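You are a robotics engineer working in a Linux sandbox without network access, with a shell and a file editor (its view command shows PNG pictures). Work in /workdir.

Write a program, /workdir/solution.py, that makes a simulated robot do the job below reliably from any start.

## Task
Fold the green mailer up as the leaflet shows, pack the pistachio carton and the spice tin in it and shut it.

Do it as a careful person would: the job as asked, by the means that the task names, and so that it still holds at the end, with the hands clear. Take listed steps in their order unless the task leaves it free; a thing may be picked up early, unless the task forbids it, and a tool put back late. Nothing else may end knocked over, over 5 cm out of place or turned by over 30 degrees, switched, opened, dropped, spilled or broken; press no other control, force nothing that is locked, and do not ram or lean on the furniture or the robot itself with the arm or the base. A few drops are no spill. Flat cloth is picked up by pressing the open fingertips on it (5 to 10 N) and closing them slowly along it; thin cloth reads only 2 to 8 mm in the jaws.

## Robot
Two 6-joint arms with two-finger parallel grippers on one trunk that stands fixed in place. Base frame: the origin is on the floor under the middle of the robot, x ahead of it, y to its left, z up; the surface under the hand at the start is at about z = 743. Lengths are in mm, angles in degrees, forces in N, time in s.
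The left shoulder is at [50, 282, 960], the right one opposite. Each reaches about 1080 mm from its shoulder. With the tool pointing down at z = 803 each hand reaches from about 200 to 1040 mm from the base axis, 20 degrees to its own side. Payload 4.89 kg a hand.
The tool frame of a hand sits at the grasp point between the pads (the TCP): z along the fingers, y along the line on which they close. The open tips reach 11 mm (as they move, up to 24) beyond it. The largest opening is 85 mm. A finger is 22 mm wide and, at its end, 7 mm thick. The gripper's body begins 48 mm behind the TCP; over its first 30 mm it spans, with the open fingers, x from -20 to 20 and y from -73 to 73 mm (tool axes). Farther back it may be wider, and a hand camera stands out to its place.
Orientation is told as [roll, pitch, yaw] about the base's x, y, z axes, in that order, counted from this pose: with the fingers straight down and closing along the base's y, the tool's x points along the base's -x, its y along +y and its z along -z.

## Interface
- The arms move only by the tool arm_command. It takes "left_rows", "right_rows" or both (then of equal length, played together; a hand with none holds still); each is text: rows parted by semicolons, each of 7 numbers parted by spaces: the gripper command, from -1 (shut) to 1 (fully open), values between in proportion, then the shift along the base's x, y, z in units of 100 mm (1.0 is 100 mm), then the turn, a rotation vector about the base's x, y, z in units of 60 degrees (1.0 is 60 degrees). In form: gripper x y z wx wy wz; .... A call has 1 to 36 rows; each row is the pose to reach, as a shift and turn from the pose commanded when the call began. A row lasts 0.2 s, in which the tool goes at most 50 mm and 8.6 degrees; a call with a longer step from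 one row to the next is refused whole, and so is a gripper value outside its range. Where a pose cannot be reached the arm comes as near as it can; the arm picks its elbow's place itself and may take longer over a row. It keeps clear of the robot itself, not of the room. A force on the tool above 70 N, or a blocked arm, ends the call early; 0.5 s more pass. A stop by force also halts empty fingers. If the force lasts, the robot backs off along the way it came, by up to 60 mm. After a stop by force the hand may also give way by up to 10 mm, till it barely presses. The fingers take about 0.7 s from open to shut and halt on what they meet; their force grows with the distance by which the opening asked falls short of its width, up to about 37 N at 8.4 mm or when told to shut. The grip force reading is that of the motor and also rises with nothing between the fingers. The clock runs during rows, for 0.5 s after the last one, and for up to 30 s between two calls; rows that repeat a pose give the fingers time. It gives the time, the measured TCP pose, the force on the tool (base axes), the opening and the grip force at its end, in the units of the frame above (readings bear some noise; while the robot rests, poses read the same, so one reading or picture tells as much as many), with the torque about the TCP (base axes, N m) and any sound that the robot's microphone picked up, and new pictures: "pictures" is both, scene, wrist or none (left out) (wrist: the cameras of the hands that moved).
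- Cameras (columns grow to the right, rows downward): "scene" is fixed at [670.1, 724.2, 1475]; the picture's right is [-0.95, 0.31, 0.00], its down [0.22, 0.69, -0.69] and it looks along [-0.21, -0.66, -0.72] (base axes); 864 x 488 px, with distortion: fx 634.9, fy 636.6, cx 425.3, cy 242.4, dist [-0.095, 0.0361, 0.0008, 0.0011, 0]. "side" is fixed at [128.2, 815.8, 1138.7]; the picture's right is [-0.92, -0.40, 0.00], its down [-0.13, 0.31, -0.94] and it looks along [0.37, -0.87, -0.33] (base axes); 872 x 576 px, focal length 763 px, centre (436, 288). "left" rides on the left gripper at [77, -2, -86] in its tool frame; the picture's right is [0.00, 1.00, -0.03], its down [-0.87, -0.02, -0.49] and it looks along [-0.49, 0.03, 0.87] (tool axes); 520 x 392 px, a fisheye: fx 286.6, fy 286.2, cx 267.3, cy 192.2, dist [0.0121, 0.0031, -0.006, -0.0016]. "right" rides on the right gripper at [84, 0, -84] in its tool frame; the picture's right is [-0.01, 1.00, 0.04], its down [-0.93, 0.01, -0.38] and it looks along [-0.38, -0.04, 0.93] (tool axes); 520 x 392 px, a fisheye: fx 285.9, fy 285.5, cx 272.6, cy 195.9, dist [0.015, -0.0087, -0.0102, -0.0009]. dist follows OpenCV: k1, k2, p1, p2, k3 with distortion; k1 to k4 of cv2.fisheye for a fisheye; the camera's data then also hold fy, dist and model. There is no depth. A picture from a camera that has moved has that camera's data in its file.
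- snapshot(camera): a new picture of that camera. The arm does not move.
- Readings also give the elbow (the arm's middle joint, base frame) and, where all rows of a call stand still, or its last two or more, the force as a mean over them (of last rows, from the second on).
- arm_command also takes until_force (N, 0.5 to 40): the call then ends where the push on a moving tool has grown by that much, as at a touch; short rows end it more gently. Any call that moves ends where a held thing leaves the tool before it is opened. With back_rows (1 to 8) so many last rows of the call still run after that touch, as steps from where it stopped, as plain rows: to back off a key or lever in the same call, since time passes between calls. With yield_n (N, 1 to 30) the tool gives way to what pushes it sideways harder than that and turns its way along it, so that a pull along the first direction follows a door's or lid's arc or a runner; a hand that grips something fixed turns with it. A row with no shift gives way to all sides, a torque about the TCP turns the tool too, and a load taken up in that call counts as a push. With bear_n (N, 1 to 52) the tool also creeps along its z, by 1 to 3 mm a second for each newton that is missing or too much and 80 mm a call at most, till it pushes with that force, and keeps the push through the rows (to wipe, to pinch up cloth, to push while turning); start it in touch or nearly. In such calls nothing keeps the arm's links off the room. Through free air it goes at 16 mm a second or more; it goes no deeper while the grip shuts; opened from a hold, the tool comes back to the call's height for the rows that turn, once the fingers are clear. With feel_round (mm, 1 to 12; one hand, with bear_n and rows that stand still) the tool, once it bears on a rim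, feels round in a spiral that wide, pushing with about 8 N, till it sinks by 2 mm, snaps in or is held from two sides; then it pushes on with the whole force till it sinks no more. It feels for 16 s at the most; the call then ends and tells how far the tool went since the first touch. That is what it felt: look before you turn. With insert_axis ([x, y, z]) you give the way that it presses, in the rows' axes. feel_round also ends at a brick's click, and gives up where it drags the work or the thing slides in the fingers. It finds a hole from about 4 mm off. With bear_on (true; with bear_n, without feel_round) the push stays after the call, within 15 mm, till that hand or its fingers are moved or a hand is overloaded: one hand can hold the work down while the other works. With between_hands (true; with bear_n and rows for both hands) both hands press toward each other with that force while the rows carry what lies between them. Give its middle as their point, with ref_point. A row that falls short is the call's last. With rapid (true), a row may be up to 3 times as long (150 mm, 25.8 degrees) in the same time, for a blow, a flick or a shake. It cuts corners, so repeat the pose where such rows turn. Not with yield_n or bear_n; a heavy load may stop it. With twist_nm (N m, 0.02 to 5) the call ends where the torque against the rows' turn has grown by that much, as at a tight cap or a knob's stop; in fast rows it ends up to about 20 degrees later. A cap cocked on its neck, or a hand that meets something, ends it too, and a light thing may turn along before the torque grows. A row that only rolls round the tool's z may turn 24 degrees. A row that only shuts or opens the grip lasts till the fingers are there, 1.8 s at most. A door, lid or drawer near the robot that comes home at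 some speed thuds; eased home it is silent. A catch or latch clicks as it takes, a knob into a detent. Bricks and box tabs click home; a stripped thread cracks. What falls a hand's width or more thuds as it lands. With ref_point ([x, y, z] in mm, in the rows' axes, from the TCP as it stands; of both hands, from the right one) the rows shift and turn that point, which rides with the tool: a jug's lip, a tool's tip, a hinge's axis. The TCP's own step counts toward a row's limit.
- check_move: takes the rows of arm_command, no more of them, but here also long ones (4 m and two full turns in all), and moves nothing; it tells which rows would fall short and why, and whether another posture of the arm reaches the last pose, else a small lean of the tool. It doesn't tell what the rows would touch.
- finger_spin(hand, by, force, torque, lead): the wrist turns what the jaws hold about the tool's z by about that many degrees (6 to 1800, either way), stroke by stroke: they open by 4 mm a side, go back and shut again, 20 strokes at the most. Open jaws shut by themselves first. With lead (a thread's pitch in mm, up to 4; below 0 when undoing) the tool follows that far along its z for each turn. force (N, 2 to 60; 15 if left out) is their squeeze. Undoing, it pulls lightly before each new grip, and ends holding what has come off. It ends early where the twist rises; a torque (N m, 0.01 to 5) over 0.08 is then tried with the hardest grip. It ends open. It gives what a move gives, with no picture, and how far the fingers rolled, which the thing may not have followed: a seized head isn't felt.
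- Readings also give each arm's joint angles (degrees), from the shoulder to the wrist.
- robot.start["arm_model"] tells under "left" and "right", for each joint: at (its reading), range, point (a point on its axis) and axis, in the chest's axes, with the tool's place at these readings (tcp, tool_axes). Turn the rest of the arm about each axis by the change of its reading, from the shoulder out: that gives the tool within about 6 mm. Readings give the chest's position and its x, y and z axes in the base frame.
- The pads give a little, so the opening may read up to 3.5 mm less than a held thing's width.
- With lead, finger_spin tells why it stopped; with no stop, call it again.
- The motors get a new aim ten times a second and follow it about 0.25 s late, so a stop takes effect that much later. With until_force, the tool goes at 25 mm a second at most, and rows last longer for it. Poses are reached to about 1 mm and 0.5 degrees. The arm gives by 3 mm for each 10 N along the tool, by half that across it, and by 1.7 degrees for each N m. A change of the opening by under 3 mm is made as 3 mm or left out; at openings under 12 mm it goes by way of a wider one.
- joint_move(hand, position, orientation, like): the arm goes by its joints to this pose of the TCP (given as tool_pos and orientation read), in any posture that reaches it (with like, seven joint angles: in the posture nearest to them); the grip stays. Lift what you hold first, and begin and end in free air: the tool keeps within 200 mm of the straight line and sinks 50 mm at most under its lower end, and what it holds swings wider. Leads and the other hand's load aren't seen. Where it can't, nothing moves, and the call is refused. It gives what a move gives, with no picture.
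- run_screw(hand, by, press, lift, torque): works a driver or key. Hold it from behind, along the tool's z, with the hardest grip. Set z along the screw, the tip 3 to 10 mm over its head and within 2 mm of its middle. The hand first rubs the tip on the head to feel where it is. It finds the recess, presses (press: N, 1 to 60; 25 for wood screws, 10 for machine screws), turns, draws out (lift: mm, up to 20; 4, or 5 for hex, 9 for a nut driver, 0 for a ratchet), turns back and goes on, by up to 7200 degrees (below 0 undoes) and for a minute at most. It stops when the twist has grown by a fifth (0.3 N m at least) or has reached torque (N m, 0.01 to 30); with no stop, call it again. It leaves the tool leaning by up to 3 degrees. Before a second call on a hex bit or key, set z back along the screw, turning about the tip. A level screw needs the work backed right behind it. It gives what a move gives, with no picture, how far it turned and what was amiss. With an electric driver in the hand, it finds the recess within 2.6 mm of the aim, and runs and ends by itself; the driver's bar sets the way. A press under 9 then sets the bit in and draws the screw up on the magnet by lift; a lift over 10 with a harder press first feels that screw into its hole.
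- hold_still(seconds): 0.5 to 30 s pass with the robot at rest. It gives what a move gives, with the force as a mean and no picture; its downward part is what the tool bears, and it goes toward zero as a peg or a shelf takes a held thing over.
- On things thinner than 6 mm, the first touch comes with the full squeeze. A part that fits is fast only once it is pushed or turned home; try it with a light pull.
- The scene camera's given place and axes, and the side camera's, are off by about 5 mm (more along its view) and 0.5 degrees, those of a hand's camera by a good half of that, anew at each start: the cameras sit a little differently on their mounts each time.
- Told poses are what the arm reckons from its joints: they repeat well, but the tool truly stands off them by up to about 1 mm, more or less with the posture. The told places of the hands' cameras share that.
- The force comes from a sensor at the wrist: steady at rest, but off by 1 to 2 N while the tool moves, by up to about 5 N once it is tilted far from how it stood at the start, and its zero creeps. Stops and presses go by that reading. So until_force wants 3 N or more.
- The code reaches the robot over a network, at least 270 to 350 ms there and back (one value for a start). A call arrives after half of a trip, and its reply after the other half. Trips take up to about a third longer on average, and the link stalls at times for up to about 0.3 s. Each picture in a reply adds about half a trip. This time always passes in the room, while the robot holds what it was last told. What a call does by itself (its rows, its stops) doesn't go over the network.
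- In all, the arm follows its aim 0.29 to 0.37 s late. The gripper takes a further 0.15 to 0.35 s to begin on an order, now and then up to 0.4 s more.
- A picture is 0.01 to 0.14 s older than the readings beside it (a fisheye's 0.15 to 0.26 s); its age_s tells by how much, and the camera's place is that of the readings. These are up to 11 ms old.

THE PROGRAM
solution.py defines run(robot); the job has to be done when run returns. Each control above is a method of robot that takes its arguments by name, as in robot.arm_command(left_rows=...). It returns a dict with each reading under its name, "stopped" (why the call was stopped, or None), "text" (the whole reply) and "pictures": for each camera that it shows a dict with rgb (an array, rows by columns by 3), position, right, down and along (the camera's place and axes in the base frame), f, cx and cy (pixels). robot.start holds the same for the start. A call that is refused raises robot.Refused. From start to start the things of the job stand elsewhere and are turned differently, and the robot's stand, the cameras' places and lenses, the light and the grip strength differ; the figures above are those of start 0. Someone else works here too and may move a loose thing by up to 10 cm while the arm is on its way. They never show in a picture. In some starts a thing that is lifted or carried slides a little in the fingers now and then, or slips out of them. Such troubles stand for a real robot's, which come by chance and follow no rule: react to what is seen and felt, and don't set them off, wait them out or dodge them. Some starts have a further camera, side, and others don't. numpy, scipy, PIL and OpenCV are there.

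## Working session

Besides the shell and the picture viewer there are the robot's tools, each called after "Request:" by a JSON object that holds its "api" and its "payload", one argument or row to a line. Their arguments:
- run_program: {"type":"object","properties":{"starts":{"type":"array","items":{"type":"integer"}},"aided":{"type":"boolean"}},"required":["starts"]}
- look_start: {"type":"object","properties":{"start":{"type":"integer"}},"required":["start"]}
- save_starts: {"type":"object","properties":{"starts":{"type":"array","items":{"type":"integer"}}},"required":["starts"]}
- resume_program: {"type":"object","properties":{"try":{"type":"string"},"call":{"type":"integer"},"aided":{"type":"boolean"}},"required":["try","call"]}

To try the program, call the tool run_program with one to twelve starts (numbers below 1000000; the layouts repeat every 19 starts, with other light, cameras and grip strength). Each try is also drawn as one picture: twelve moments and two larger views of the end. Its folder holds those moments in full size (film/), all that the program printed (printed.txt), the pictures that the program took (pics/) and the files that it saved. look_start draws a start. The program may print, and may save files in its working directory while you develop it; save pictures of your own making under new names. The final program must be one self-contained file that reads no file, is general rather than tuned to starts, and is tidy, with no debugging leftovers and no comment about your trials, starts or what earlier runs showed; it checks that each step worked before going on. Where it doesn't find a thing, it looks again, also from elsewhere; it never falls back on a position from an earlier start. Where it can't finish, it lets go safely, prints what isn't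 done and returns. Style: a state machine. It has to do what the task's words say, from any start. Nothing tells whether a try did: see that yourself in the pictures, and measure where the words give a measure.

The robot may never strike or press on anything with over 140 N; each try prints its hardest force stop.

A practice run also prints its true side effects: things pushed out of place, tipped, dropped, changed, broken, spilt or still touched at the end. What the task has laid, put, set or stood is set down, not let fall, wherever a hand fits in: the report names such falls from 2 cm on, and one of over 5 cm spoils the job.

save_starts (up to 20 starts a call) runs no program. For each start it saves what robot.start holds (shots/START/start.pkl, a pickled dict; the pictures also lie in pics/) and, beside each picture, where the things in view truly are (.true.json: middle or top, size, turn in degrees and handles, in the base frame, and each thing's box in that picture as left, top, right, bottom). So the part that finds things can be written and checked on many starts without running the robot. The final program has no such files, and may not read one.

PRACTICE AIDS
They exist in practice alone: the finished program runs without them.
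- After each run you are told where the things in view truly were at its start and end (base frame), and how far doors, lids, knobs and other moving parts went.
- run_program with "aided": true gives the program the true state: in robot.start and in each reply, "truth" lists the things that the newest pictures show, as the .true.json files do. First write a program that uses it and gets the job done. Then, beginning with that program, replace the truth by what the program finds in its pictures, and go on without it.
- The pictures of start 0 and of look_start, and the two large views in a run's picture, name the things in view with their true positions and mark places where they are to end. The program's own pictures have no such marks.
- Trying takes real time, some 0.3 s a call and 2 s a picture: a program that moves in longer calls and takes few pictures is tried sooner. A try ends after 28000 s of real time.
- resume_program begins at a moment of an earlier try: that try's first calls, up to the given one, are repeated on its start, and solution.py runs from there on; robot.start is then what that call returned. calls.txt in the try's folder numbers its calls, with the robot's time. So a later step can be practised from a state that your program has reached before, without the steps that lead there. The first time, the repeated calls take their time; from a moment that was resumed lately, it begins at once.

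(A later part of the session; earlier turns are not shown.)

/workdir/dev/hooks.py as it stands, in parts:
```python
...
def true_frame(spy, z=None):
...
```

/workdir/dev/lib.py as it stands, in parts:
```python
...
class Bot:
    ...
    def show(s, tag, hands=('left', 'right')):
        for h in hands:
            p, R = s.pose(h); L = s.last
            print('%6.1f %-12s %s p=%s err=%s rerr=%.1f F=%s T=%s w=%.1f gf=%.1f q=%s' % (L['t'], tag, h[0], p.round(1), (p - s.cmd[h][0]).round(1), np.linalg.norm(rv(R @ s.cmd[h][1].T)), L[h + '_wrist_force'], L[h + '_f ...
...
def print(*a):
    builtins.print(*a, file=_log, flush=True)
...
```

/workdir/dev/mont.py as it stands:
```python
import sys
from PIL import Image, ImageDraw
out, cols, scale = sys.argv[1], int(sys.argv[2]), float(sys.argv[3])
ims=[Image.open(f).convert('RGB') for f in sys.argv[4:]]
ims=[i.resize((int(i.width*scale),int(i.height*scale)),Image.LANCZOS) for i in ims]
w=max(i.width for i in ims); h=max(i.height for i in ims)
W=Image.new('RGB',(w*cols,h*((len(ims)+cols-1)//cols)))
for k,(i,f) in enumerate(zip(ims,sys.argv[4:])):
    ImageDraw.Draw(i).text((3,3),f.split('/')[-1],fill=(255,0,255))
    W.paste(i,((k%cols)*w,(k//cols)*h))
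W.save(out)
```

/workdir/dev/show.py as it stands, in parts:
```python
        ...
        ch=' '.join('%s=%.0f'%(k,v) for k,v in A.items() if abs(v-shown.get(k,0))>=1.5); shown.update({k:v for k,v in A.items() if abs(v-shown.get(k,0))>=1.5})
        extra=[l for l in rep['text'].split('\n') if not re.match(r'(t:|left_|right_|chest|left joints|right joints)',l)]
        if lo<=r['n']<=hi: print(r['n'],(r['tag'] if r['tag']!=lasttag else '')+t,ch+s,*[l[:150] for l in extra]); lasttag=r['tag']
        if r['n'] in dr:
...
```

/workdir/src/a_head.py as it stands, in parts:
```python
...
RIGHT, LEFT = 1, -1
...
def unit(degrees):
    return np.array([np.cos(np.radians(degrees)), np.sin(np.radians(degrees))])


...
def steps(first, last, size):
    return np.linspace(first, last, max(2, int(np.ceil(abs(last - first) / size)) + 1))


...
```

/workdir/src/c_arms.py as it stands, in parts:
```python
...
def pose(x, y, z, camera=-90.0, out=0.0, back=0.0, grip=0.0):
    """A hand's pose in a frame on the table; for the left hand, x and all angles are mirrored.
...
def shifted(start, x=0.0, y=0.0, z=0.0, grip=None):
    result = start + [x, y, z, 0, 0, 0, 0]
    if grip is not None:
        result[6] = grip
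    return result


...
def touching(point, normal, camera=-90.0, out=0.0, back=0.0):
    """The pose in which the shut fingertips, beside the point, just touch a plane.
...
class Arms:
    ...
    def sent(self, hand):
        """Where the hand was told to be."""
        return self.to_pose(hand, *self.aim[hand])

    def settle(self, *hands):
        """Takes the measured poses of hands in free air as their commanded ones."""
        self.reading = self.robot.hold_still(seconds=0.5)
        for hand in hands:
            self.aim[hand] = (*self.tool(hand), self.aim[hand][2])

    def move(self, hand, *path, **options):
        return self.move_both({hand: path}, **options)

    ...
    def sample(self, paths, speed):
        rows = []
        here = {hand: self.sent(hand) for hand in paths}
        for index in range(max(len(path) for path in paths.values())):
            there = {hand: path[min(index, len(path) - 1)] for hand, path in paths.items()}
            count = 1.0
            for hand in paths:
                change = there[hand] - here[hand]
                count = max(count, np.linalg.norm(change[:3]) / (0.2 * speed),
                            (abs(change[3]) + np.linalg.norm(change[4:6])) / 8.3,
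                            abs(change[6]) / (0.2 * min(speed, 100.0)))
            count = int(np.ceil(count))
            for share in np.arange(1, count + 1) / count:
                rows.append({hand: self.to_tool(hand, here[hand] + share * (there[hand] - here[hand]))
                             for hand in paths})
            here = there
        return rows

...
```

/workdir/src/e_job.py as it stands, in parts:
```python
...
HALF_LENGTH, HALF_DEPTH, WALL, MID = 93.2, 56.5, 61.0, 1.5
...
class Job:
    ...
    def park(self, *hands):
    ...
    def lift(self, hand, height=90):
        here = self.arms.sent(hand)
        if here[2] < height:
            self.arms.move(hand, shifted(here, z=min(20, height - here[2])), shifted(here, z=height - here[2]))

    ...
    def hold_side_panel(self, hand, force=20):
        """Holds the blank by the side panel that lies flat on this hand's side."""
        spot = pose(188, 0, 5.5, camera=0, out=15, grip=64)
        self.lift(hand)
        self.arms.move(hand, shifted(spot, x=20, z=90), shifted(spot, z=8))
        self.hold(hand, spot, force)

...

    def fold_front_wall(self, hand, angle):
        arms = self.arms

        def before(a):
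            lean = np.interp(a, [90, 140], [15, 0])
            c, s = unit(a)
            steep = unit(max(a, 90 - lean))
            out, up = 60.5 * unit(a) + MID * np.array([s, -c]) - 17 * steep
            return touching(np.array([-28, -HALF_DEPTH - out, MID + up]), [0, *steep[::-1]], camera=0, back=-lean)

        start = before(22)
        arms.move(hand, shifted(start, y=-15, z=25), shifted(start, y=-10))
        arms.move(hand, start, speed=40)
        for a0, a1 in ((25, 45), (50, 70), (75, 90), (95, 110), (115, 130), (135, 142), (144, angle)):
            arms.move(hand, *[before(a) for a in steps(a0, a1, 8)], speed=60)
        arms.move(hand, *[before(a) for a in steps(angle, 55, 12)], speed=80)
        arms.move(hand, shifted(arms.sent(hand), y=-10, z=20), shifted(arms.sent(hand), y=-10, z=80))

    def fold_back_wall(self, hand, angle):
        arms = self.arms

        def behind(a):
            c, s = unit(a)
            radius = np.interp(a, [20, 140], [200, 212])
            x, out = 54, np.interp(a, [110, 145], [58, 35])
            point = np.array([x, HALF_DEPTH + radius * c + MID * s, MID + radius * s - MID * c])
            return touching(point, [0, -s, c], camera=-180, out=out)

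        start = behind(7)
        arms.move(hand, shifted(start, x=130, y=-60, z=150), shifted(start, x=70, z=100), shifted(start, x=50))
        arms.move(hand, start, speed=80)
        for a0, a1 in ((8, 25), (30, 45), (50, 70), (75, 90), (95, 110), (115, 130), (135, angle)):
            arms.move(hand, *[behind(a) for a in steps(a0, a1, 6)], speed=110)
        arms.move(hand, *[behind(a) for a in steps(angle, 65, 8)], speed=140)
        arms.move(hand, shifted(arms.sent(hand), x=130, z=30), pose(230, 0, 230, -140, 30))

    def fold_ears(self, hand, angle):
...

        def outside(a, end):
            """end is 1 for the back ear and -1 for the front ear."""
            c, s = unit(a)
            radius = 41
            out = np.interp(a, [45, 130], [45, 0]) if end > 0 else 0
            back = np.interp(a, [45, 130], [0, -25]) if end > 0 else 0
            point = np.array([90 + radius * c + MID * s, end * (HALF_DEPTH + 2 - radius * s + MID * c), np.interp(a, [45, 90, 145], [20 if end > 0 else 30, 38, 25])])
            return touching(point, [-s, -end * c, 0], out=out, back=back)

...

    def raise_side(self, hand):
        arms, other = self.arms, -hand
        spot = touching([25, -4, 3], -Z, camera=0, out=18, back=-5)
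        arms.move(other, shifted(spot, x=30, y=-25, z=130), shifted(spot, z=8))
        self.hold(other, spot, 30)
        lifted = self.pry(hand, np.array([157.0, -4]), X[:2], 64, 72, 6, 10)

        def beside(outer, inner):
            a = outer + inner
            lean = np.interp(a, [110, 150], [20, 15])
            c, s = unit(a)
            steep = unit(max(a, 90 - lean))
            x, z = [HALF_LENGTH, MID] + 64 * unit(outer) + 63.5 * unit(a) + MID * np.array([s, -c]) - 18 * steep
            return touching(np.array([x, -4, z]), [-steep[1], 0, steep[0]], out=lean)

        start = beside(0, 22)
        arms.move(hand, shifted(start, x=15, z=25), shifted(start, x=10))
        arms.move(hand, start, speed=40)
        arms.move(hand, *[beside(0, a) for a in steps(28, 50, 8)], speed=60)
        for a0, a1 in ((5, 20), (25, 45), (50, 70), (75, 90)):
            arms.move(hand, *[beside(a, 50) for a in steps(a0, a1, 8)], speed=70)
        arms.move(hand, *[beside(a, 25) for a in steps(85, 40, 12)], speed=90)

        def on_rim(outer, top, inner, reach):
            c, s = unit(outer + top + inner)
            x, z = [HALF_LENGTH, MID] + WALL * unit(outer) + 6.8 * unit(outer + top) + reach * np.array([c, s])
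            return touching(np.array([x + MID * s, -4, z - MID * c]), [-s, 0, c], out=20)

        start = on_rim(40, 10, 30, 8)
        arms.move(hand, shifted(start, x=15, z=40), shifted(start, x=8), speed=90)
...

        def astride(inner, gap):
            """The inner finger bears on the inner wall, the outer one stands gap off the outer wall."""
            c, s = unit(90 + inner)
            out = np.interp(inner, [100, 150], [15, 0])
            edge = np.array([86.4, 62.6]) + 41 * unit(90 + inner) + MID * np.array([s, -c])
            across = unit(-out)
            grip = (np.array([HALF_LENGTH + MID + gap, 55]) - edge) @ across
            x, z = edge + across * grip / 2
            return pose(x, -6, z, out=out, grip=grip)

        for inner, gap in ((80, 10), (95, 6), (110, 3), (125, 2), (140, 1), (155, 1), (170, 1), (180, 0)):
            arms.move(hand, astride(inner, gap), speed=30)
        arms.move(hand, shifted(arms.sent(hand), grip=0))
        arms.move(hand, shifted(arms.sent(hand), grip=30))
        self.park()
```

```bash
cd /workdir && python3 dev/show.py; python3 dev/mont.py v/a.png 4 0.7 $(./last)/pics/*left.png
```

```text
2  L(-62,26,25 g0 F-1,2,-1 pad-/eBL:-0) F=75 B=69 eBL=140 Lid=3 M(0,0,0,0)
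3  L(-70,20,27 g0 F0,2,-1 pad-/eBL:-1 plate-/eBL:0) eBL=126
4  L(-80,16,30 g0 F1,-1,1 pad-/eBL:-0 plate-/eBL:0) B=63 eBL=112
5  L(-89,16,33 g0 F0,1,0 pad-/eBL:-0 plate-/eBL:-0) B=60 eBL=101
6  L(-97,17,36 g0 F0,-1,1 pad-/eBL:-2 plate-/eBL:-0) B=58 eBL=89
7  L(-107,19,34 g0 F0,-3,4 pad-/eBL:-2 plate-/eBL:-1) eBL=77
8  L(-115,25,28 g0 F0,0,0 plate-/eBL:-2 pad-/eBL:-1) eBL=68 M(0,3,0,0)
9  L(-123,32,23 g0 F1,0,1 ) 
```

View /workdir/v/a.png

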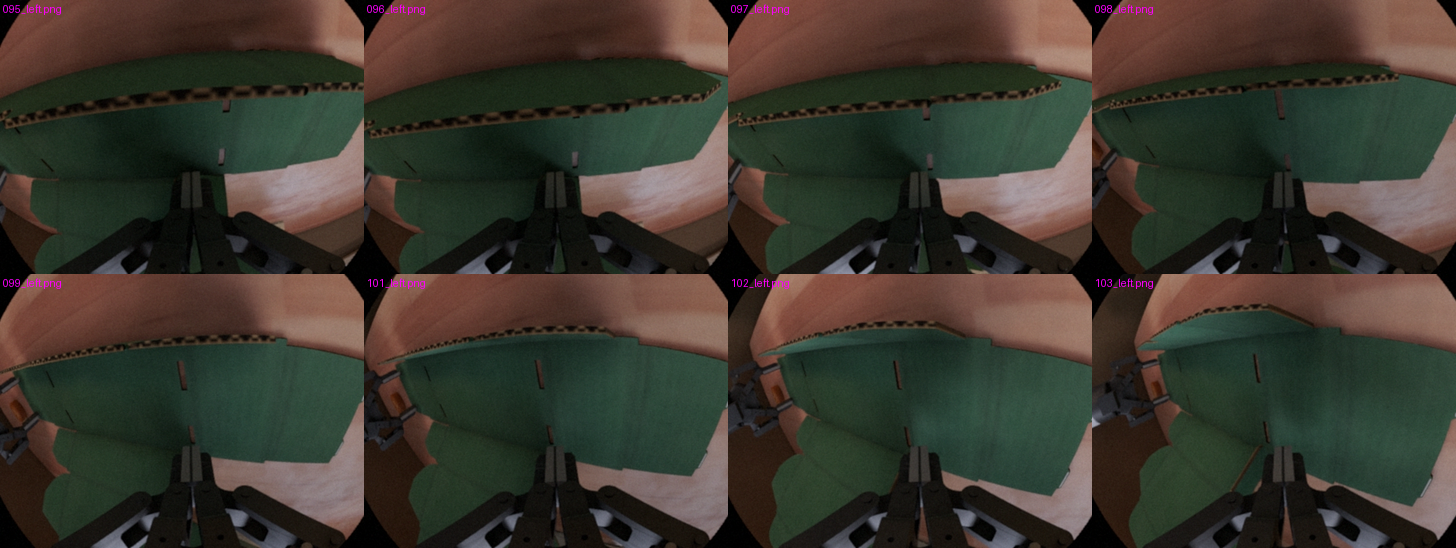

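```bash
cd /workdir && python3 - <<'E'
s=open('src/e_job.py').read()
old=s[s.index("        def outside(a, end)"):s.index("    def raise_side(")]
new='''        def outside(a, end, height):
            """end is 1 for the back ear and -1 for the front ear."""
            c, s = unit(a)
            radius = np.interp(a, [30, 90], [41, 36])
            out = np.interp(a, [45, 120], [45, 0]) if end > 0 else np.interp(a, [45, 120], [20, 0])
            back = np.interp(a, [45, 120], [0, -16]) if end > 0 else 0
            y, z = [HALF_DEPTH, MID] + height * unit(80) + (radius * s - MID * c) * unit(170)
            return touching(np.array([90 + radius * c + MID * s, end * y, z]), [-s, -end * c, 0], out=out, back=back)

        for end in (1, -1):
            start = shifted(outside(0, end, 30), y=end * 26, z=-6)
            arms.move(hand, shifted(start, x=60, z=90), shifted(start, x=30, z=10), start)
            for a0, a1 in ((0, 45), (50, 90), (95, 130), (135, angle)):
                arms.move(hand, *[outside(a, end, 30 - a / 16) for a in steps(a0, a1, 12)], speed=60)
            arms.move(hand, *[outside(a, end, 14 + a / 20) for a in steps(angle, 65, 15)], speed=80)
            arms.move(hand, shifted(arms.sent(hand), x=20, z=3), shifted(arms.sent(hand), x=45, z=30))

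'''
s=s.replace(old,new)
open('src/e_job.py','w').write(s)
s=open('src/c_arms.py').read()
s=s.replace('''                count = max(count, np.linalg.norm(change[:3]) / (0.2 * speed),''','''                pace = min(speed, 90.0) if there[hand][2] < 50 else speed
                count = max(count, np.linalg.norm(change[:3]) / (0.2 * pace),''')
open('src/c_arms.py','w').write(s)
s=open('dev/show.py').read()
s=s.replace("(t:|left_","(t:|stops so far|left_").replace("l[:150]","l[:75]")
s=s.replace("        if lo<=r['n']<=hi: print(","        if lo<=r['n']<=hi and (ch or s or extra or os.environ.get('ALL') or 'HANDS' in t) and not (r['tag'].startswith('pry') and not os.environ.get('ALL')): print(")
open('dev/show.py','w').write(s)
E
./mk
```

```text
(no output)
```

Request:
{"api": "resume_program", "payload": {
  "try": "014_start1",
  "call": 49,
  "aided": true
}}

```text
start 1: the program ran to its end; ended at 105 s after 9 calls; force stops 0; side effects: mailer right inner is still touched; picture: runs/019_start1/film.png
truly, at the start (base frame, mm): green mailer middle [484.0, 28.0, 751.0], turned -85.0 degrees; pistachio carton middle [472.0, 373.0, 759.0], turned 35.0 degrees; green mailer inside top [488.0, 28.0, 753.0], turned -85.0 degrees; spice tin middle [543.0, -266.0, 758.0], turned -43.0 degrees; green mailer right inner wall middle [499.0, -163.0, 751.0], turned to 0.0 degrees (shut 90.0, open 0.0); green mailer right wall top middle [496.0, -130.0, 751.0], turned to 0.0 degrees (shut 90.0, open 0.0); green mailer right outer wall middle [494.0, -96.0, 751.0], turned to -0.0 degrees (shut 90.0, open 0.0); green mailer right back ear middle [578.0, -80.0, 751.0], turned to 0.0 degrees (shut 90.0, open 0.0); green mailer left lid wing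 middle [648.0, 145.0, 751.0], turned to 0.0 degrees (shut 90.0, open 0.0); mailer leaflet middle [883.0, 101.0, 882.0], turned -78.0 degrees; green mailer right front ear middle [408.0, -94.0, 751.0], turned to -0.0 degrees (shut 90.0, open 0.0); green mailer left back ear middle [560.0, 149.0, 751.0], turned to 0.0 degrees (shut 90.0, open 0.0); green mailer right lid wing middle [665.0, -63.0, 751.0], turned to 0.0 degrees (shut 90.0, open 0.0); green mailer left inner wall middle [469.0, 218.0, 751.0], turned to 0.0 degrees (shut 90.0, open 0.0); green mailer back wall middle [571.0, 35.0, 751.0], turned to -0.0 degrees (shut 90.0, open 0.0); green mailer left wall top middle [471.0, 185.0, 751.0], turned to 0.0 degrees (shut 90.0, open 0.0)
truly, at the end (base frame, mm): green mailer middle [490.0, 33.0, 751.0], turned -87.0 degrees; pistachio carton middle [472.0, 373.0, 759.0], turned 35.0 degrees; green mailer inside top [494.0, 33.0, 753.0], turned -87.0 degrees; spice tin middle [543.0, -266.0, 758.0], turned -43.0 degrees; green mailer right inner wall middle [500.0, -158.0, 751.0], turned to 0.2 degrees (shut 90.0, open 0.0); green mailer right wall top middle [498.0, -125.0, 751.0], turned to -0.2 degrees (shut 90.0, open 0.0); green mailer left outer wall middle [484.0, 156.0, 751.0], turned to -0.0 degrees (shut 90.0, open 0.0); green mailer left wall top middle [482.0, 190.0, 751.0], turned to 0.0 degrees (shut 90.0, open 0.0); green mailer left back ear middle [569.0, 152.0, 760.0], turned to 0.0 degrees (shut 90.0, open 0.0); green mailer left inner wall middle [481.0, 223.0, 751.0], turned to -0.0 degrees (shut 90.0, open 0.0); green mailer right outer wall middle [497.0, -91.0, 751.0], turned to -0.0 degrees (shut 90.0, open 0.0); green mailer left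 front ear middle [420.0, 144.0, 779.0], turned to -0.9 degrees (shut 90.0, open 0.0); green mailer right front ear middle [432.0, -85.0, 779.0], turned to -0.9 degrees (shut 90.0, open 0.0); green mailer right back ear middle [580.0, -78.0, 760.0], turned to 0.3 degrees (shut 90.0, open 0.0); green mailer left lid wing middle [653.0, 145.0, 786.0], turned to 0.0 degrees (shut 90.0, open 0.0); green mailer back wall middle [576.0, 37.0, 760.0], turned to 17.3 degrees (shut 90.0, open 0.0)
truly, parts that move: green mailer right inner wall turns from 90 (shut) to 0 (open) degrees: 0 at the start, 0 to 0.2 on the way, 0.2 at the end; green mailer right wall top turns from 90 (shut) to 0 (open) degrees: 0 at the start, -0.2 to 0 on the way, -0.2 at the end; green mailer right outer wall turns from 90 (shut) to 0 (open) degrees: -0 at the start, -0 to -0 on the way, -0 at the end; green mailer right back ear turns from 90 (shut) to 0 (open) degrees: 0 at the start, 0 to 0.3 on the way, 0.3 at the end; green mailer left lid wing turns from 90 (shut) to 0 (open) degrees: 0 at the start, 0 to 0 on the way, 0 at the end; green mailer right front ear turns from 90 (shut) to 0 (open) degrees: -0 at the start, -0.9 to -0 on the way, -0.9 at the end; green mailer left back ear turns from 90 (shut) to 0 (open) degrees: 0 at the start, 0 to 0 on the way, 0 at the end; green mailer right lid wing turns from 90 (shut) to 0 (open) degrees: 0 at the start, 0 to 0.2 on the way, 0.2 at the end
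```

```bash
cd /workdir && python3 dev/show.py -1 14:200
```

```text
(no output)
```

```bash
cd /workdir && cat > dev/main.py <<'E'
def main(job, spy):
    def see():
        spy.snapshot(camera='side'); job.arms.frame = true_frame(spy, 749.5)
    see()
    job.fold_back_wall(LEFT, 143); see()
    job.fold_ears(LEFT, 146); job.park(); see()
    job.hold_side_panel(LEFT, 28)
    job.fold_ears(RIGHT, 146); job.park(); see()
    job.raise_side(LEFT); see()
E
./mk
```

```text
(no output)
```

Request:
{"api": "resume_program", "payload": {
  "try": "014_start1",
  "call": 49,
  "aided": true
}}

```text
start 1: the program ran to its end; ended at 314 s after 100 calls; force stops 0; side effects: none; picture: runs/020_start1/film.png
truly, at the start (base frame, mm): green mailer middle [484.0, 28.0, 751.0], turned -85.0 degrees; pistachio carton middle [472.0, 373.0, 759.0], turned 35.0 degrees; green mailer inside top [488.0, 28.0, 753.0], turned -85.0 degrees; spice tin middle [543.0, -266.0, 758.0], turned -43.0 degrees; green mailer right inner wall middle [499.0, -163.0, 751.0], turned to 0.0 degrees (shut 90.0, open 0.0); green mailer right wall top middle [496.0, -130.0, 751.0], turned to 0.0 degrees (shut 90.0, open 0.0); green mailer right outer wall middle [494.0, -96.0, 751.0], turned to -0.0 degrees (shut 90.0, open 0.0); green mailer right back ear middle [578.0, -80.0, 751.0], turned to 0.0 degrees (shut 90.0, open 0.0); green mailer left lid wing middle [648.0, 145.0, 751.0], turned to 0.0 degrees (shut 90.0, open 0.0); mailer leaflet middle [883.0, 101.0, 882.0], turned -78.0 degrees; green mailer right front ear middle [408.0, -94.0, 751.0], turned to -0.0 degrees (shut 90.0, open 0.0); green mailer left back ear middle [560.0, 149.0, 751.0], turned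 to 0.0 degrees (shut 90.0, open 0.0); green mailer right lid wing middle [665.0, -63.0, 751.0], turned to 0.0 degrees (shut 90.0, open 0.0); green mailer left inner wall middle [469.0, 218.0, 751.0], turned to 0.0 degrees (shut 90.0, open 0.0); green mailer back wall middle [571.0, 35.0, 751.0], turned to -0.0 degrees (shut 90.0, open 0.0); green mailer left wall top middle [471.0, 185.0, 751.0], turned to 0.0 degrees (shut 90.0, open 0.0)
truly, at the end (base frame, mm): green mailer middle [493.0, 30.0, 751.0], turned -87.0 degrees; pistachio carton middle [472.0, 373.0, 759.0], turned 35.0 degrees; green mailer inside top [497.0, 30.0, 753.0], turned -87.0 degrees; spice tin middle [543.0, -266.0, 758.0], turned -43.0 degrees; green mailer left inner wall middle [487.0, 134.0, 826.0], turned to 42.5 degrees (shut 90.0, open 0.0); green mailer left wall top middle [486.0, 158.0, 804.0], turned to 45.0 degrees (shut 90.0, open 0.0); green mailer left lid wing middle [583.0, 131.0, 862.0], turned to 50.5 degrees (shut 90.0, open 0.0); green mailer right lid wing middle [591.0, -59.0, 863.0], turned to 56.9 degrees (shut 90.0, open 0.0); green mailer left front ear middle [438.0, 117.0, 789.0], turned to 89.7 degrees (shut 90.0, open 0.0); green mailer left outer wall middle [487.0, 141.0, 776.0], turned to 54.2 degrees (shut 90.0, open 0.0); green mailer right front ear middle [447.0, -69.0, 789.0], turned to 73.7 degrees (shut 90.0, open 0.0); green mailer right inner wall middle [502.0, -161.0, 751.0], turned to 0.1 degrees (shut 90.0, open 0.0); green mailer left back ear middle [538.0, 131.0, 788.0], turned to 69.5 degrees (shut 90.0, open 0.0); green mailer right wall top middle [501.0, -128.0, 751.0], turned to -0.1 degrees (shut 90.0, open 0.0); green mailer right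 back ear middle [548.0, -65.0, 788.0], turned to 71.0 degrees (shut 90.0, open 0.0); green mailer right outer wall middle [499.0, -94.0, 751.0], turned to 0.1 degrees (shut 90.0, open 0.0)
truly, parts that move: green mailer right inner wall turns from 90 (shut) to 0 (open) degrees: 0 at the start, 0 to 3.2 on the way, 0.1 at the end; green mailer right wall top turns from 90 (shut) to 0 (open) degrees: 0 at the start, -0.2 to 4.5 on the way, -0.1 at the end; green mailer right outer wall turns from 90 (shut) to 0 (open) degrees: -0 at the start, -0 to 2.3 on the way, 0.1 at the end; green mailer right back ear turns from 90 (shut) to 0 (open) degrees: 0 at the start, -4.3 to 137.2 on the way, 71 at the end; green mailer left lid wing turns from 90 (shut) to 0 (open) degrees: 0 at the start, 0 to 50.7 on the way, 50.5 at the end; green mailer right front ear turns from 90 (shut) to 0 (open) degrees: -0 at the start, -0.9 to 142.4 on the way, 73.7 at the end; green mailer left back ear turns from 90 (shut) to 0 (open) degrees: 0 at the start, -1.3 to 158.4 on the way, 69.5 at the end; green mailer right lid wing turns from 90 (shut) to 0 (open) degrees: 0 at the start, 0 to 109.2 on the way, 56.9 at the end
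```

```bash
cd /workdir && python3 dev/show.py -1 14:200
```

```text
14 fold_back_wall L(-230,-1,230 g0 F0,1,0 ) F=75 B=70 Lid=4 M(-1,-2,0,0)
16 fold_ears L(-130,100,25 g0 F0,0,1 )  M(0,0,0,0)
17  L(-126,42,33 g0 F0,1,1 pad-/eBL:-1 plate-/eBL:1) B=86 eBL=41
18  L(-103,26,36 g0 F-11,1,7 plate-/eBL:-3 pad-/eBL:-0 conn/WL:-6) oR=2 WL=6 eBL=82 M(1,1,0,2)
19  L(-77,24,28 g0 F-1,0,0 plate-/eBL:-2 pad-/eBL:0) B=69 oR=-0 WL=51 eBL=119 M(1,3,0,0)
20  L(-68,30,25 g0 F-2,1,0 pad-/eBL:-1 plate-/eBL:-1) eBL=134
21  L(-116,31,24 g0 F0,0,1 plate-/eBL:1) B=66 eBL=70
24  L(-127,-42,33 g0 F-1,-1,0 pad-/eFL:-1 plate-/eFL:-1) F=87 eFL=36
25  L(-103,-25,32 g0 F-2,0,0 plate-/eFL:-1) eFL=87
26  L(-79,-22,28 g0 F-1,1,1 plate-/eFL:-0 pad-/eFL:1) F=78 eFL=128
27  L(-69,-27,25 g0 F-1,0,0 pad-/eFL:-0 plate-/eFL:-0) F=73 eFL=143
28  L(-118,-32,24 g0 F1,0,1 ) F=71 eFL=74
30 park L(-229,-40,200 g0 F0,0,0 ) R(230,-41,190 g0 F0,0,0 )  M(2,3,0,0)
33 hold_side_panel L(-188,-1,14 g65 F0,0,0 )  M(0,0,0,0)
37 fold_ears R(127,42,34 g0 F1,2,0 pad+/eBR:-1 plate+/eBR:1) B=86 eBR=41
38  R(104,26,36 g0 F11,0,7 plate+/eBR:-3 pad+/eBR:0 conn/WR:-7) WR=8 eBR=82 oL=2 M(0,0,0,2)
39  R(78,23,29 g0 F2,0,2 plate+/eBR:-1 pad+/eBR:0 conn/WR:-2) B=72 WR=109 eBR=123
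40  R(68,28,26 g0 F1,-1,0 pad+/eBR:-0 plate+/eBR:0) B=66 WR=58 eBR=137 oL=-0 M(0,0,0,0)
41  R(116,29,26 g0 F0,0,0 plate+/eBR:1) eBR=71
44  R(128,-44,33 g0 F1,-2,0 plate+/eFR:-1 pad+/eFR:-1) F=89 eFR=37 M(0,1,0,0)
45  R(103,-26,32 g0 F1,-1,1 plate+/eFR:-1) eFR=88
46  R(79,-23,28 g0 F2,0,1 plate+/eFR:-0) F=78 eFR=128
47  R(69,-28,26 g0 F1,-1,1 pad+/eFR:0 plate+/eFR:1) F=74 eFR=142
48  R(119,-32,24 g0 F0,0,0 ) F=71 eFR=74
50 park L(-208,0,75 g64 F1,1,-1 ) R(179,-31,113 g0 F0,0,0 )  stopped in row 3 (left hand): the held thing left the tool; the commanded p
54 raise_side R(32,-11,46 g0 F0,0,0 )  M(0,0,0,0)
56 hold<raise_side R(24,-5,6 g0 F5,-6,20 pad+/floor:-1 pad-/floor:-0)  M(0,1,0,0)
71 raise_side L(-205,-4,28 g0 F-1,0,0 plate-/iL:-1) oL=3 tL=8 iL=39
72  L(-182,-4,61 g0 F-1,0,-2 plate-/iL:-0) oL=18 tL=11 iL=46
73  L(-145,-4,93 g0 F-1,0,0 plate-/iL:-2 pad-/iL:1) oL=42
74  L(-97,-4,104 g0 F-1,-1,0 pad-/iL:-1 plate-/iL:0) B=63 eFL=79 oL=66 eBL=77 iL=47
75  L(-61,-4,98 g0 F-1,0,1 pad-/iL:-0) eFL=88 oL=87 eBL=88
76  L(-176,-4,79 g0 F0,1,1 ) eFL=74 oL=41 tL=4 eBL=70 iL=27
77  L(-166,-4,52 g0 F-2,1,2 plate-/iL:-0 foll-/iL:0) oL=32 tL=7 iL=40
78  L(-93,-4,79 g0 F-1,0,0 pad-/iL:-0 plate-/iL:1) F=69 eFL=89 oL=88 tL=6 eBL=89 iL=32
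79  L(-87,-3,77 g0 F-2,1,2 pad-/iL:-0) eFL=95 oL=92 tL=8 eBL=94 iL=37
80  L(-80,-4,74 g0 F-2,1,4 pad-/iL:-0 pad+/iL:1) eFL=104 oL=95 tL=11 eBL=101 iL=43
81  L(-75,-4,73 g0 F-2,1,4 pad+/tL:1 pad-/iL:-0 pad+/iL:0) eFL=117 oL=99 tL=13 eBL=110
82  L(-67,-4,69 g0 F-3,1,7 pad+/tL:-0 pad+/iL:-0 pad-/iL:0) F=65 B=61 eFL=140 oL=106 tL=16 eBL=131
83  L(-59,-4,62 g0 F-1,-1,13 pad+/tL:-1 pad+/iL:-1 pad-/iL:1) F=62 B=58 eFL=151 oL=110 tL=48 eBL=143 iL=36
84  L(-53,-4,56 g0 F2,-5,23 plate+/oL:-1 pad+/tL:-1 plate+/tL:-1 pad+/iL:-1) F=56 B=56 eFL=156 oL=115 tL=78 eBL=154 iL=27
85  L(-50,-4,53 g0 F14,-7,43 plate+/oL:-1 plate+/tL:-1 pad+/tL:1 pad+/iL:1) F=52 B=51 eFL=159 oL=119 tL=96 eBL=158 iL=15
86  L(-48,-3,84 g0 F-1,1,-1 pad+/iL:0 pad-/iL:0) F=59 B=48 eFL=90 oL=83 tL=54 eBL=96 iL=24
87  L(-76,-5,65 g64 F-1,2,4 plate+/tL:-3 pad+/iL:-4 plate+/iL:-3) B=50 oL=63 tL=52 eBL=72 iL=38
88  L(-72,-5,56 g58 F0,0,4 plate+/oL:-4 pad+/oL:1 plate+/tL:-4 pad+/tL:-2 pad+/iL:-4 plate+/iL:-1) oL=70 eBL=82
89  L(-70,-5,49 g53 F1,1,9 plate+/oL:-1 plate+/tL:-3 pad+/iL:-4 plate+/iL:-4) tL=44 iL=47
90  L(-73,-5,42 g48 F0,1,7 plate+/oL:0 plate+/tL:1 plate+/iL:-5 pad+/iL:-4) oL=66 tL=46 eBL=77
91  L(-76,-5,40 g46 F0,-1,6 plate+/oL:-0 plate+/tL:1 pad+/iL:-5 plate+/iL:-4) tL=50 iL=42 stopped in row 2 (left hand): the held thing left the tool; the commanded p
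92  L(-77,-5,39 g46 F-1,-1,20 plate+/oL:-1 pad+/oL:1 plate+/tL:1 plate+/iL:-5 pad+/iL:-4) HANDS(19, 'conn', 'coupl-') tL=44 iL=51
93  L(-80,-5,37 g47 F2,-4,24 plate+/oL:-4 pad+/oL:-1 plate+/tL:1 plate+/iL:-5 pad+/iL:-4) HANDS(18, 'conn', 'coupl-') tL=29 eBL=75 iL=69
94  L(-84,-4,36 g46 F3,-6,31 plate+/oL:-4 pad+/oL:-3 plate+/tL:1 plate+/iL:-4 pad+/iL:-4) B=53 oL=62 tL=20 eBL=70 iL=80
95  L(-86,-4,36 g46 F6,-6,33 plate+/oL:-4 pad+/oL:-3 plate+/tL:0 plate+/iL:-5 pad+/iL:-4) tL=22 iL=78
96  L(-87,-4,34 g46 F2,-3,30 plate+/oL:-4 pad+/oL:-3 plate+/tL:1 plate+/iL:-4 pad+/iL:-4) B=56 oL=58
97  L(-90,-4,32 g44 F-2,-1,27 plate+/oL:-4 pad+/oL:-3 pad+/iL:-5 plate+/iL:-4) B=60 oL=54 tL=31 eBL=68 iL=76
98 park<raise_side L(-230,-40,198 g0 F1,0,0 ) R(230,-40,212 g0 F-1,0,0 ) tL=45 eBL=70 iL=42 M(1,1,0,0)
```

```bash
cd /workdir && python3 - <<'E'
s=open('src/e_job.py').read()
old=s[s.index("        arms.move(hand, *[beside(a, 25) for a in steps(85, 40, 12)]"):s.index("        def astride(")]
s=s.replace(old,"        arms.move(hand, beside(90, 62), speed=60)\n\n")
s=s.replace("((80, 10), (95, 6),","((65, 12), (80, 10), (95, 6),")
s=s.replace("def fold_back_wall(self, hand, angle):","def fold_back_wall(self, hand, angle, first=7):").replace("behind(7)","behind(first)")
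old=s[s.index("        for a0, a1 in ((8, 25), (30, 45)"):s.index("        arms.move(hand, *[behind(a) for a in steps(angle, 65")]
s=s.replace(old,"        arms.move(hand, *[behind(a) for a in steps(first, angle, 6)], speed=110)\n")
s=s.replace("def fold_front_wall(self, hand, angle):","def fold_front_wall(self, hand, angle, first=22):").replace("before(22)","before(first)")
old=s[s.index("        for a0, a1 in ((25, 45), (50, 70), (75, 90), (95, 110)"):s.index("        arms.move(hand, *[before(a) for a in steps(angle, 55")]
s=s.replace(old,"        arms.move(hand, *[before(a) for a in steps(first, angle, 8)], speed=60)\n")
open('src/e_job.py','w').write(s)
E
cat > dev/main.py <<'E'
def main(job, spy):
    def see():
        spy.snapshot(camera='side'); job.arms.frame = true_frame(spy, 749.5)
    see()
    job.hold_side_panel(RIGHT, 28)
    job.fold_front_wall(LEFT, 88, 40)
    job.fold_back_wall(LEFT, 95, 35); job.park(); see()
    job.raise_side(LEFT); see()
E
./mk
```

```text
(no output)
```

Request:
{"api": "resume_program", "payload": {
  "try": "015_start1",
  "call": 97,
  "aided": true
}}

```text
start 1: the program ran to its end; ended at 319 s after 56 calls; force stops 0; side effects: mailer left side is still touched; mailer left inner is still touched; picture: runs/021_start1/film.png
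truly, at the start (base frame, mm): green mailer middle [484.0, 28.0, 751.0], turned -85.0 degrees; pistachio carton middle [472.0, 373.0, 759.0], turned 35.0 degrees; green mailer inside top [488.0, 28.0, 753.0], turned -85.0 degrees; spice tin middle [543.0, -266.0, 758.0], turned -43.0 degrees; green mailer right inner wall middle [499.0, -163.0, 751.0], turned to 0.0 degrees (shut 90.0, open 0.0); green mailer right wall top middle [496.0, -130.0, 751.0], turned to 0.0 degrees (shut 90.0, open 0.0); green mailer right outer wall middle [494.0, -96.0, 751.0], turned to -0.0 degrees (shut 90.0, open 0.0); green mailer right back ear middle [578.0, -80.0, 751.0], turned to 0.0 degrees (shut 90.0, open 0.0); green mailer left lid wing middle [648.0, 145.0, 751.0], turned to 0.0 degrees (shut 90.0, open 0.0); mailer leaflet middle [883.0, 101.0, 882.0], turned -78.0 degrees; green mailer right front ear middle [408.0, -94.0, 751.0], turned to -0.0 degrees (shut 90.0, open 0.0); green mailer left back ear middle [560.0, 149.0, 751.0], turned to 0.0 degrees (shut 90.0, open 0.0); green mailer right lid wing middle [665.0, -63.0, 751.0], turned to 0.0 degrees (shut 90.0, open 0.0); green mailer left inner wall middle [469.0, 218.0, 751.0], turned to 0.0 degrees (shut 90.0, open 0.0); green mailer back wall middle [571.0, 35.0, 751.0], turned to -0.0 degrees (shut 90.0, open 0.0); green mailer left wall top middle [471.0, 185.0, 751.0], turned to 0.0 degrees (shut 90.0, open 0.0)
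truly, at the end (base frame, mm): green mailer middle [448.0, 202.0, 882.0], turned -86.0 degrees; pistachio carton middle [472.0, 373.0, 759.0], turned 35.0 degrees; green mailer inside top [452.0, 201.0, 883.0], turned -86.0 degrees; spice tin middle [543.0, -266.0, 758.0], turned -43.0 degrees; green mailer left wall top middle [445.0, 262.0, 977.0], turned to 20.3 degrees (shut 90.0, open 0.0); green mailer left inner wall middle [446.0, 248.0, 952.0], turned to 113.4 degrees (shut 90.0, open 0.0); green mailer left outer wall middle [444.0, 276.0, 946.0], turned to 89.6 degrees (shut 90.0, open 0.0); green mailer left front ear middle [403.0, 268.0, 949.0], turned to 89.6 degrees (shut 90.0, open 0.0); green mailer left back ear middle [488.0, 274.0, 950.0], turned to 89.3 degrees (shut 90.0, open 0.0); green mailer left lid wing middle [539.0, 262.0, 1023.0], turned to 0.1 degrees (shut 90.0, open 0.0); green mailer front wall middle [384.0, 186.0, 909.0], turned to 72.5 degrees (shut 90.0, open 0.0); green mailer back wall middle [517.0, 195.0, 907.0], turned to 68.1 degrees (shut 90.0, open 0.0); green mailer lid middle [545.0, 166.0, 982.0], turned to 6.8 degrees (shut 90.0, open 0.0); green mailer right front ear middle [413.0, 98.0, 878.0], turned to 78.7 degrees (shut 90.0, open 0.0); green mailer right back ear middle [500.0, 103.0, 878.0], turned to 78.3 degrees (shut 90.0, open 0.0); green mailer tuck flap middle [568.0, 137.0, 1055.0], turned to 1.4 degrees (shut 90.0, open 0.0)
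truly, parts that move: green mailer right inner wall turns from 90 (shut) to 0 (open) degrees: 0 at the start, 0 to 0.1 on the way, 0.1 at the end; green mailer right wall top turns from 90 (shut) to 0 (open) degrees: 0 at the start, -0.1 to 0 on the way, -0.1 at the end; green mailer right outer wall turns from 90 (shut) to 0 (open) degrees: -0 at the start, -0 to -0 on the way, 0 at the end; green mailer right back ear turns from 90 (shut) to 0 (open) degrees: 0 at the start, 0 to 78.6 on the way, 78.3 at the end; green mailer left lid wing turns from 90 (shut) to 0 (open) degrees: 0 at the start, 0 to 0.1 on the way, 0.1 at the end; green mailer right front ear turns from 90 (shut) to 0 (open) degrees: -0 at the start, -0 to 78.7 on the way, 78.7 at the end; green mailer left back ear turns from 90 (shut) to 0 (open) degrees: 0 at the start, 0 to 90.1 on the way, 89.3 at the end; green mailer right lid wing turns from 90 (shut) to 0 (open) degrees: 0 at the start, 0 to 0.2 on the way, 0.2 at the end
```

```bash
cd /workdir && python3 dev/show.py -1
```

```text
2 hold_side_panel R(188,0,13 g64 F0,0,1 ) eFL=75 eFR=79 eBL=74 eBR=79 F=60 B=51 Lid=7 M(0,0,0,0)
7 fold_front_wall L(28,-70,44 g0 F-1,-1,-1 plate+/F:-0) F=88
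8  L(27,-100,31 g0 F-1,1,0 ) F=76
13 fold_back_wall L(-54,52,209 g0 F1,0,0 plate+/T:-1) B=89
14  L(-54,159,179 g0 F1,-1,1 ) B=71
16 park L(-230,0,230 g0 F1,0,0 ) R(208,0,74 g63 F-1,0,0 )  stopped in row 3 (right hand): the held thing left the tool; the commanded 
22 hold<raise_side R(25,-4,6 g0 F6,-6,22 pad+/floor:-1 pad-/floor:-1)  M(-1,0,0,0)
37 raise_side L(-206,-5,29 g0 F-1,0,0 plate-/iL:-0) oL=3 tL=7 iL=41
38  L(-183,-4,62 g0 F-1,0,-1 plate-/iL:-0) oL=18 tL=10 iL=47
39  L(-145,-4,93 g0 F-1,1,-1 plate-/iL:-0 pad-/iL:1) oL=40 iL=49
40  L(-98,-4,104 g0 F-1,1,0 pad-/iL:-0 plate-/iL:1) eFL=80 eBL=78 oL=65 F=73 B=68
41  L(-62,-4,99 g0 F-1,0,0 pad-/iL:0) eFL=88 eBL=87 oL=85 B=67
42  L(-55,-4,91 g0 F0,1,2 pad-/iL:-0 pad+/iL:1) tL=12 iL=57
43  L(-80,-6,74 g62 F1,0,2 pad-/iL:0) oL=88 iL=65
44  L(-76,-6,65 g62 F0,1,1 pad-/iL:0) eFL=89 eBL=89 oL=89 iL=74 M(-1,1,0,0)
45  L(-73,-7,55 g56 F0,1,2 pad-/iL:-0) iL=87
46  L(-71,-6,46 g49 F0,1,1 pad+/oL:0 pad-/iL:-1) iL=100
47  L(-74,-6,39 g43 F-1,0,2 pad+/oL:0 pad-/iL:-1) iL=113
48  L(-76,-6,36 g40 F2,-2,11 pad+/oL:1 pad-/iL:-1) tL=17
49  L(-77,-6,36 g38 F14,-4,20 pad+/oL:1 pad+/tL:1 pad-/iL:-1) HANDS(17, 'conn', 'coupl-') tL=21
50  L(-79,-5,35 g37 F19,-5,27 pad+/oL:-1 pad+/tL:-0 pad-/iL:-1) HANDS(19, 'conn', 'coupl-') tL=22 M(-3,1,0,0)
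51  L(-81,-5,35 g36 F23,-3,28 pad+/oL:0 pad+/tL:1 pad-/iL:-1)  M(-4,1,0,0)
52  L(-81,-5,35 g36 F23,-3,27 pad+/oL:-1 pad+/tL:-0 pad-/iL:-0) tL=24 M(-5,1,0,0)
53  L(-81,-5,35 g36 F21,-2,29 pad+/oL:-0 pad+/tL:0 pad-/iL:0) iL=112
54 park<raise_side L(-230,-40,200 g29 F0,1,0 ) R(230,-41,199 g0 F0,0,0 ) tL=20 iL=113 M(-172,-34,0,23)
```

```bash
cd /workdir && python3 - <<'E'
s=open('src/e_job.py').read()
old=s[s.index("        def astride("):]
new='''        for inner, gap in ((65, 12), (80, 10)):
            arms.move(hand, astride(inner, gap), speed=30)

    def square_walls(self, hand):
        """Draws both walls upright by the top edges of the two ears on this hand's side."""
        arms = self.arms
        self.lift(hand, 85)
        arms.move(hand, pose(96, 0, 85, camera=0, grip=85), pose(96, 0, 68, camera=0, grip=85))
        for grip, y, z, back in ((85, 0, 61.5, 0), (78, 0, 60.2, 0), (70, 0, 58.8, 0), (62, 0, 57.2, 0), (54, 0, 55.6, -1), (46, 1, 54.4, -2), (38, 2, 52.5, -4), (28, 3, 50, -6)):
            arms.move(hand, pose(96, y, z, camera=0, back=back, grip=grip), speed=20)

    def roll_side(self, hand):
        arms = self.arms
        for inner, gap in ((95, 6), (110, 3), (125, 2), (140, 1), (155, 1), (170, 1), (180, 0)):
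            arms.move(hand, astride(inner, gap), speed=30)
        arms.move(hand, shifted(arms.sent(hand), grip=0))
        arms.move(hand, shifted(arms.sent(hand), z=-4), speed=20)
        arms.move(hand, shifted(arms.sent(hand), grip=60))


def astride(inner, gap):
    """The inner finger bears on the inner wall, the outer one stands gap off the outer wall."""
    c, s = unit(90 + inner)
    out = np.interp(inner, [100, 150], [15, 0])
    edge = np.array([86.4, 62.6]) + 41 * unit(90 + inner) + MID * np.array([s, -c])
    across = unit(-out)
    grip = (np.array([HALF_LENGTH + MID + gap, 55]) - edge) @ across
    x, z = edge + across * grip / 2
    return pose(x, -6, z, out=out, grip=grip)


'''
open('src/e_job.py','w').write(s.replace(old,new))
E
cat > dev/main.py <<'E'
def main(job, spy):
    def see():
        spy.snapshot(camera='side'); job.arms.frame = true_frame(spy, 749.5)
    see()
    job.lift(RIGHT, 85); job.arms.settle(RIGHT)
    job.square_walls(RIGHT)
    job.roll_side(LEFT); job.lift(LEFT); job.lift(RIGHT); job.park(); see()
E
./mk
```

```text
(no output)
```

Request:
{"api": "resume_program", "payload": {
  "try": "021_start1",
  "call": 141,
  "aided": true
}}

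```text
start 1: the program ran to its end; ended at 343 s after 28 calls; force stops 0; side effects: none; picture: runs/022_start1/film.png
truly, at the start (base frame, mm): green mailer middle [484.0, 28.0, 751.0], turned -85.0 degrees; pistachio carton middle [472.0, 373.0, 759.0], turned 35.0 degrees; green mailer inside top [488.0, 28.0, 753.0], turned -85.0 degrees; spice tin middle [543.0, -266.0, 758.0], turned -43.0 degrees; green mailer right inner wall middle [499.0, -163.0, 751.0], turned to 0.0 degrees (shut 90.0, open 0.0); green mailer right wall top middle [496.0, -130.0, 751.0], turned to 0.0 degrees (shut 90.0, open 0.0); green mailer right outer wall middle [494.0, -96.0, 751.0], turned to -0.0 degrees (shut 90.0, open 0.0); green mailer right back ear middle [578.0, -80.0, 751.0], turned to 0.0 degrees (shut 90.0, open 0.0); green mailer left lid wing middle [648.0, 145.0, 751.0], turned to 0.0 degrees (shut 90.0, open 0.0); mailer leaflet middle [883.0, 101.0, 882.0], turned -78.0 degrees; green mailer right front ear middle [408.0, -94.0, 751.0], turned to -0.0 degrees (shut 90.0, open 0.0); green mailer left back ear middle [560.0, 149.0, 751.0], turned to 0.0 degrees (shut 90.0, open 0.0); green mailer right lid wing middle [665.0, -63.0, 751.0], turned to 0.0 degrees (shut 90.0, open 0.0); green mailer left inner wall middle [469.0, 218.0, 751.0], turned to 0.0 degrees (shut 90.0, open 0.0); green mailer back wall middle [571.0, 35.0, 751.0], turned to -0.0 degrees (shut 90.0, open 0.0); green mailer left wall top middle [471.0, 185.0, 751.0], turned to 0.0 degrees (shut 90.0, open 0.0)
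truly, at the end (base frame, mm): green mailer middle [495.0, 37.0, 751.0], turned -86.0 degrees; pistachio carton middle [472.0, 373.0, 759.0], turned 35.0 degrees; green mailer inside top [499.0, 37.0, 753.0], turned -86.0 degrees; spice tin middle [543.0, -266.0, 758.0], turned -43.0 degrees; green mailer left wall top middle [485.0, 169.0, 802.0], turned to 29.7 degrees (shut 90.0, open 0.0); green mailer left inner wall middle [487.0, 142.0, 817.0], turned to 76.2 degrees (shut 90.0, open 0.0); green mailer left lid wing middle [579.0, 148.0, 862.0], turned to 0.1 degrees (shut 90.0, open 0.0); green mailer right lid wing middle [594.0, -60.0, 862.0], turned to -0.2 degrees (shut 90.0, open 0.0); green mailer left front ear middle [448.0, 130.0, 785.0], turned to 75.6 degrees (shut 90.0, open 0.0); green mailer right inner wall middle [510.0, -154.0, 752.0], turned to 0.1 degrees (shut 90.0, open 0.0); green mailer left outer wall middle [487.0, 149.0, 775.0], turned to 50.6 degrees (shut 90.0, open 0.0); green mailer right front ear middle [462.0, -61.0, 786.0], turned to 77.0 degrees (shut 90.0, open 0.0); green mailer right wall top middle [507.0, -121.0, 752.0], turned to -0.1 degrees (shut 90.0, open 0.0); green mailer left back ear middle [531.0, 137.0, 787.0], turned to 74.3 degrees (shut 90.0, open 0.0); green mailer right back ear middle [546.0, -56.0, 787.0], turned to 75.3 degrees (shut 90.0, open 0.0); green mailer right outer wall middle [504.0, -87.0, 752.0], turned to 0.8 degrees (shut 90.0, open 0.0)
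truly, parts that move: green mailer right inner wall turns from 90 (shut) to 0 (open) degrees: 0 at the start, 0 to 0.1 on the way, 0.1 at the end; green mailer right wall top turns from 90 (shut) to 0 (open) degrees: 0 at the start, -0.1 to 0 on the way, -0.1 at the end; green mailer right outer wall turns from 90 (shut) to 0 (open) degrees: -0 at the start, -0 to 0.8 on the way, 0.8 at the end; green mailer right back ear turns from 90 (shut) to 0 (open) degrees: 0 at the start, 0 to 79.3 on the way, 75.3 at the end; green mailer left lid wing turns from 90 (shut) to 0 (open) degrees: 0 at the start, 0 to 0.1 on the way, 0.1 at the end; green mailer right front ear turns from 90 (shut) to 0 (open) degrees: -0 at the start, -0 to 80.4 on the way, 77 at the end; green mailer left back ear turns from 90 (shut) to 0 (open) degrees: 0 at the start, 0 to 90 on the way, 74.3 at the end; green mailer right lid wing turns from 90 (shut) to 0 (open) degrees: 0 at the start, -0.2 to 0.2 on the way, -0.2 at the end
```

```bash
cd /workdir && ALL=1 python3 dev/show.py -1
```

```text
2 lift R(24,-4,73 g0 F0,1,-1 ) F=72 B=67 eFL=89 eFR=79 eBL=89 eBR=78 oL=90 tL=13 iL=75 Lid=7 M(0,0,0,0)
3 settle 
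4 lift<square_walls R(24,-4,85 g0 F0,0,0 ) 
5 square_walls R(96,0,68 g85 F0,0,1 ) 
6  R(96,0,63 g85 F1,-1,6 pad+/eFR:-2 pad-/eBR:-2) 
7  R(96,1,63 g78 F1,0,7 pad+/eFR:-2 pad-/eBR:-2) F=76 B=70
8  R(96,1,61 g70 F1,0,7 pad+/eFR:-2 pad-/eBR:-2) F=81 B=74
9  R(96,1,60 g62 F-1,0,7 pad+/eFR:-2 pad-/eBR:-3) F=86 B=79
10  R(96,1,58 g52 F-1,0,7 coupl-/Lid:-0 pad+/eFR:-2 pad-/eBR:-2 coupl-/WR:-1) F=90 B=84 Lid=4
11  R(96,2,57 g45 F0,0,6 coupl-/Lid:-1 pad+/eFR:-2 plate+/eFR:1 pad-/eBR:-2 coupl-/WR:-2) F=87
12  R(96,3,55 g38 F1,0,6 pad+/eFR:-2 plate+/eFR:-1 pad-/eBR:-2) 
13  R(97,4,52 g28 F-1,0,7 coupl-/Lid:-1 pad+/eFR:-2 plate+/eFR:-0 pad-/eBR:-2 coupl-/WR:-2) B=87 M(0,-1,0,0)
14 roll_side L(-72,-6,53 g55 F0,0,2 pad-/iL:-1) iL=91 M(0,0,0,0)
15  L(-71,-6,44 g48 F-1,1,2 pad+/oL:-0 pad-/iL:-0) iL=103
16  L(-74,-6,37 g41 F-2,1,4 pad+/oL:-0 pad-/iL:-0) iL=117 M(0,-1,0,0)
17  L(-77,-6,30 g36 F-1,1,1 pad+/oL:-0 pad+/tL:1 pad-/iL:-1) tL=11 iL=129
18  L(-80,-6,26 g26 F2,0,3 pad+/oL:-1 pad+/tL:-0 pad-/iL:1) eFR=80 tL=13 iL=139 M(1,-1,0,0)
19  L(-86,-6,22 g20 F2,1,2 pad+/oL:1 pad-/iL:-2) tL=31 iL=132 M(-1,-1,0,0)
20  L(-90,-6,21 g12 F-1,1,2 pad+/oL:-1 knuck+/oL:1 knuck+/tL:1 pad-/iL:1) eFR=79 tL=49 iL=125 M(-2,0,0,0)
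21  L(-91,-6,21 g9 F-4,0,2 pad+/oL:-1 knuck+/oL:1 knuck+/tL:1 pad-/iL:1) tL=57 iL=122
22  L(-91,-6,21 g9 F-6,0,10 pad+/oL:-1 knuck+/oL:1 knuck+/tL:1 pad-/iL:1) tL=58
23  L(-90,-6,17 g60 F0,0,1 pad-/iL:0) oL=88 tL=41 iL=109
24 lift L(-90,-5,89 g60 F0,1,0 ) eFL=85 eBL=84 eBR=76 oL=51 tL=30 iL=76 M(-3,0,0,0)
25  R(96,3,90 g28 F0,0,0 ) F=76 B=70 eFL=76 eFR=77 eBL=74
26 park L(-230,-40,199 g0 F0,1,0 ) R(230,-40,200 g0 F0,0,0 ) 
27 settle<park 
```

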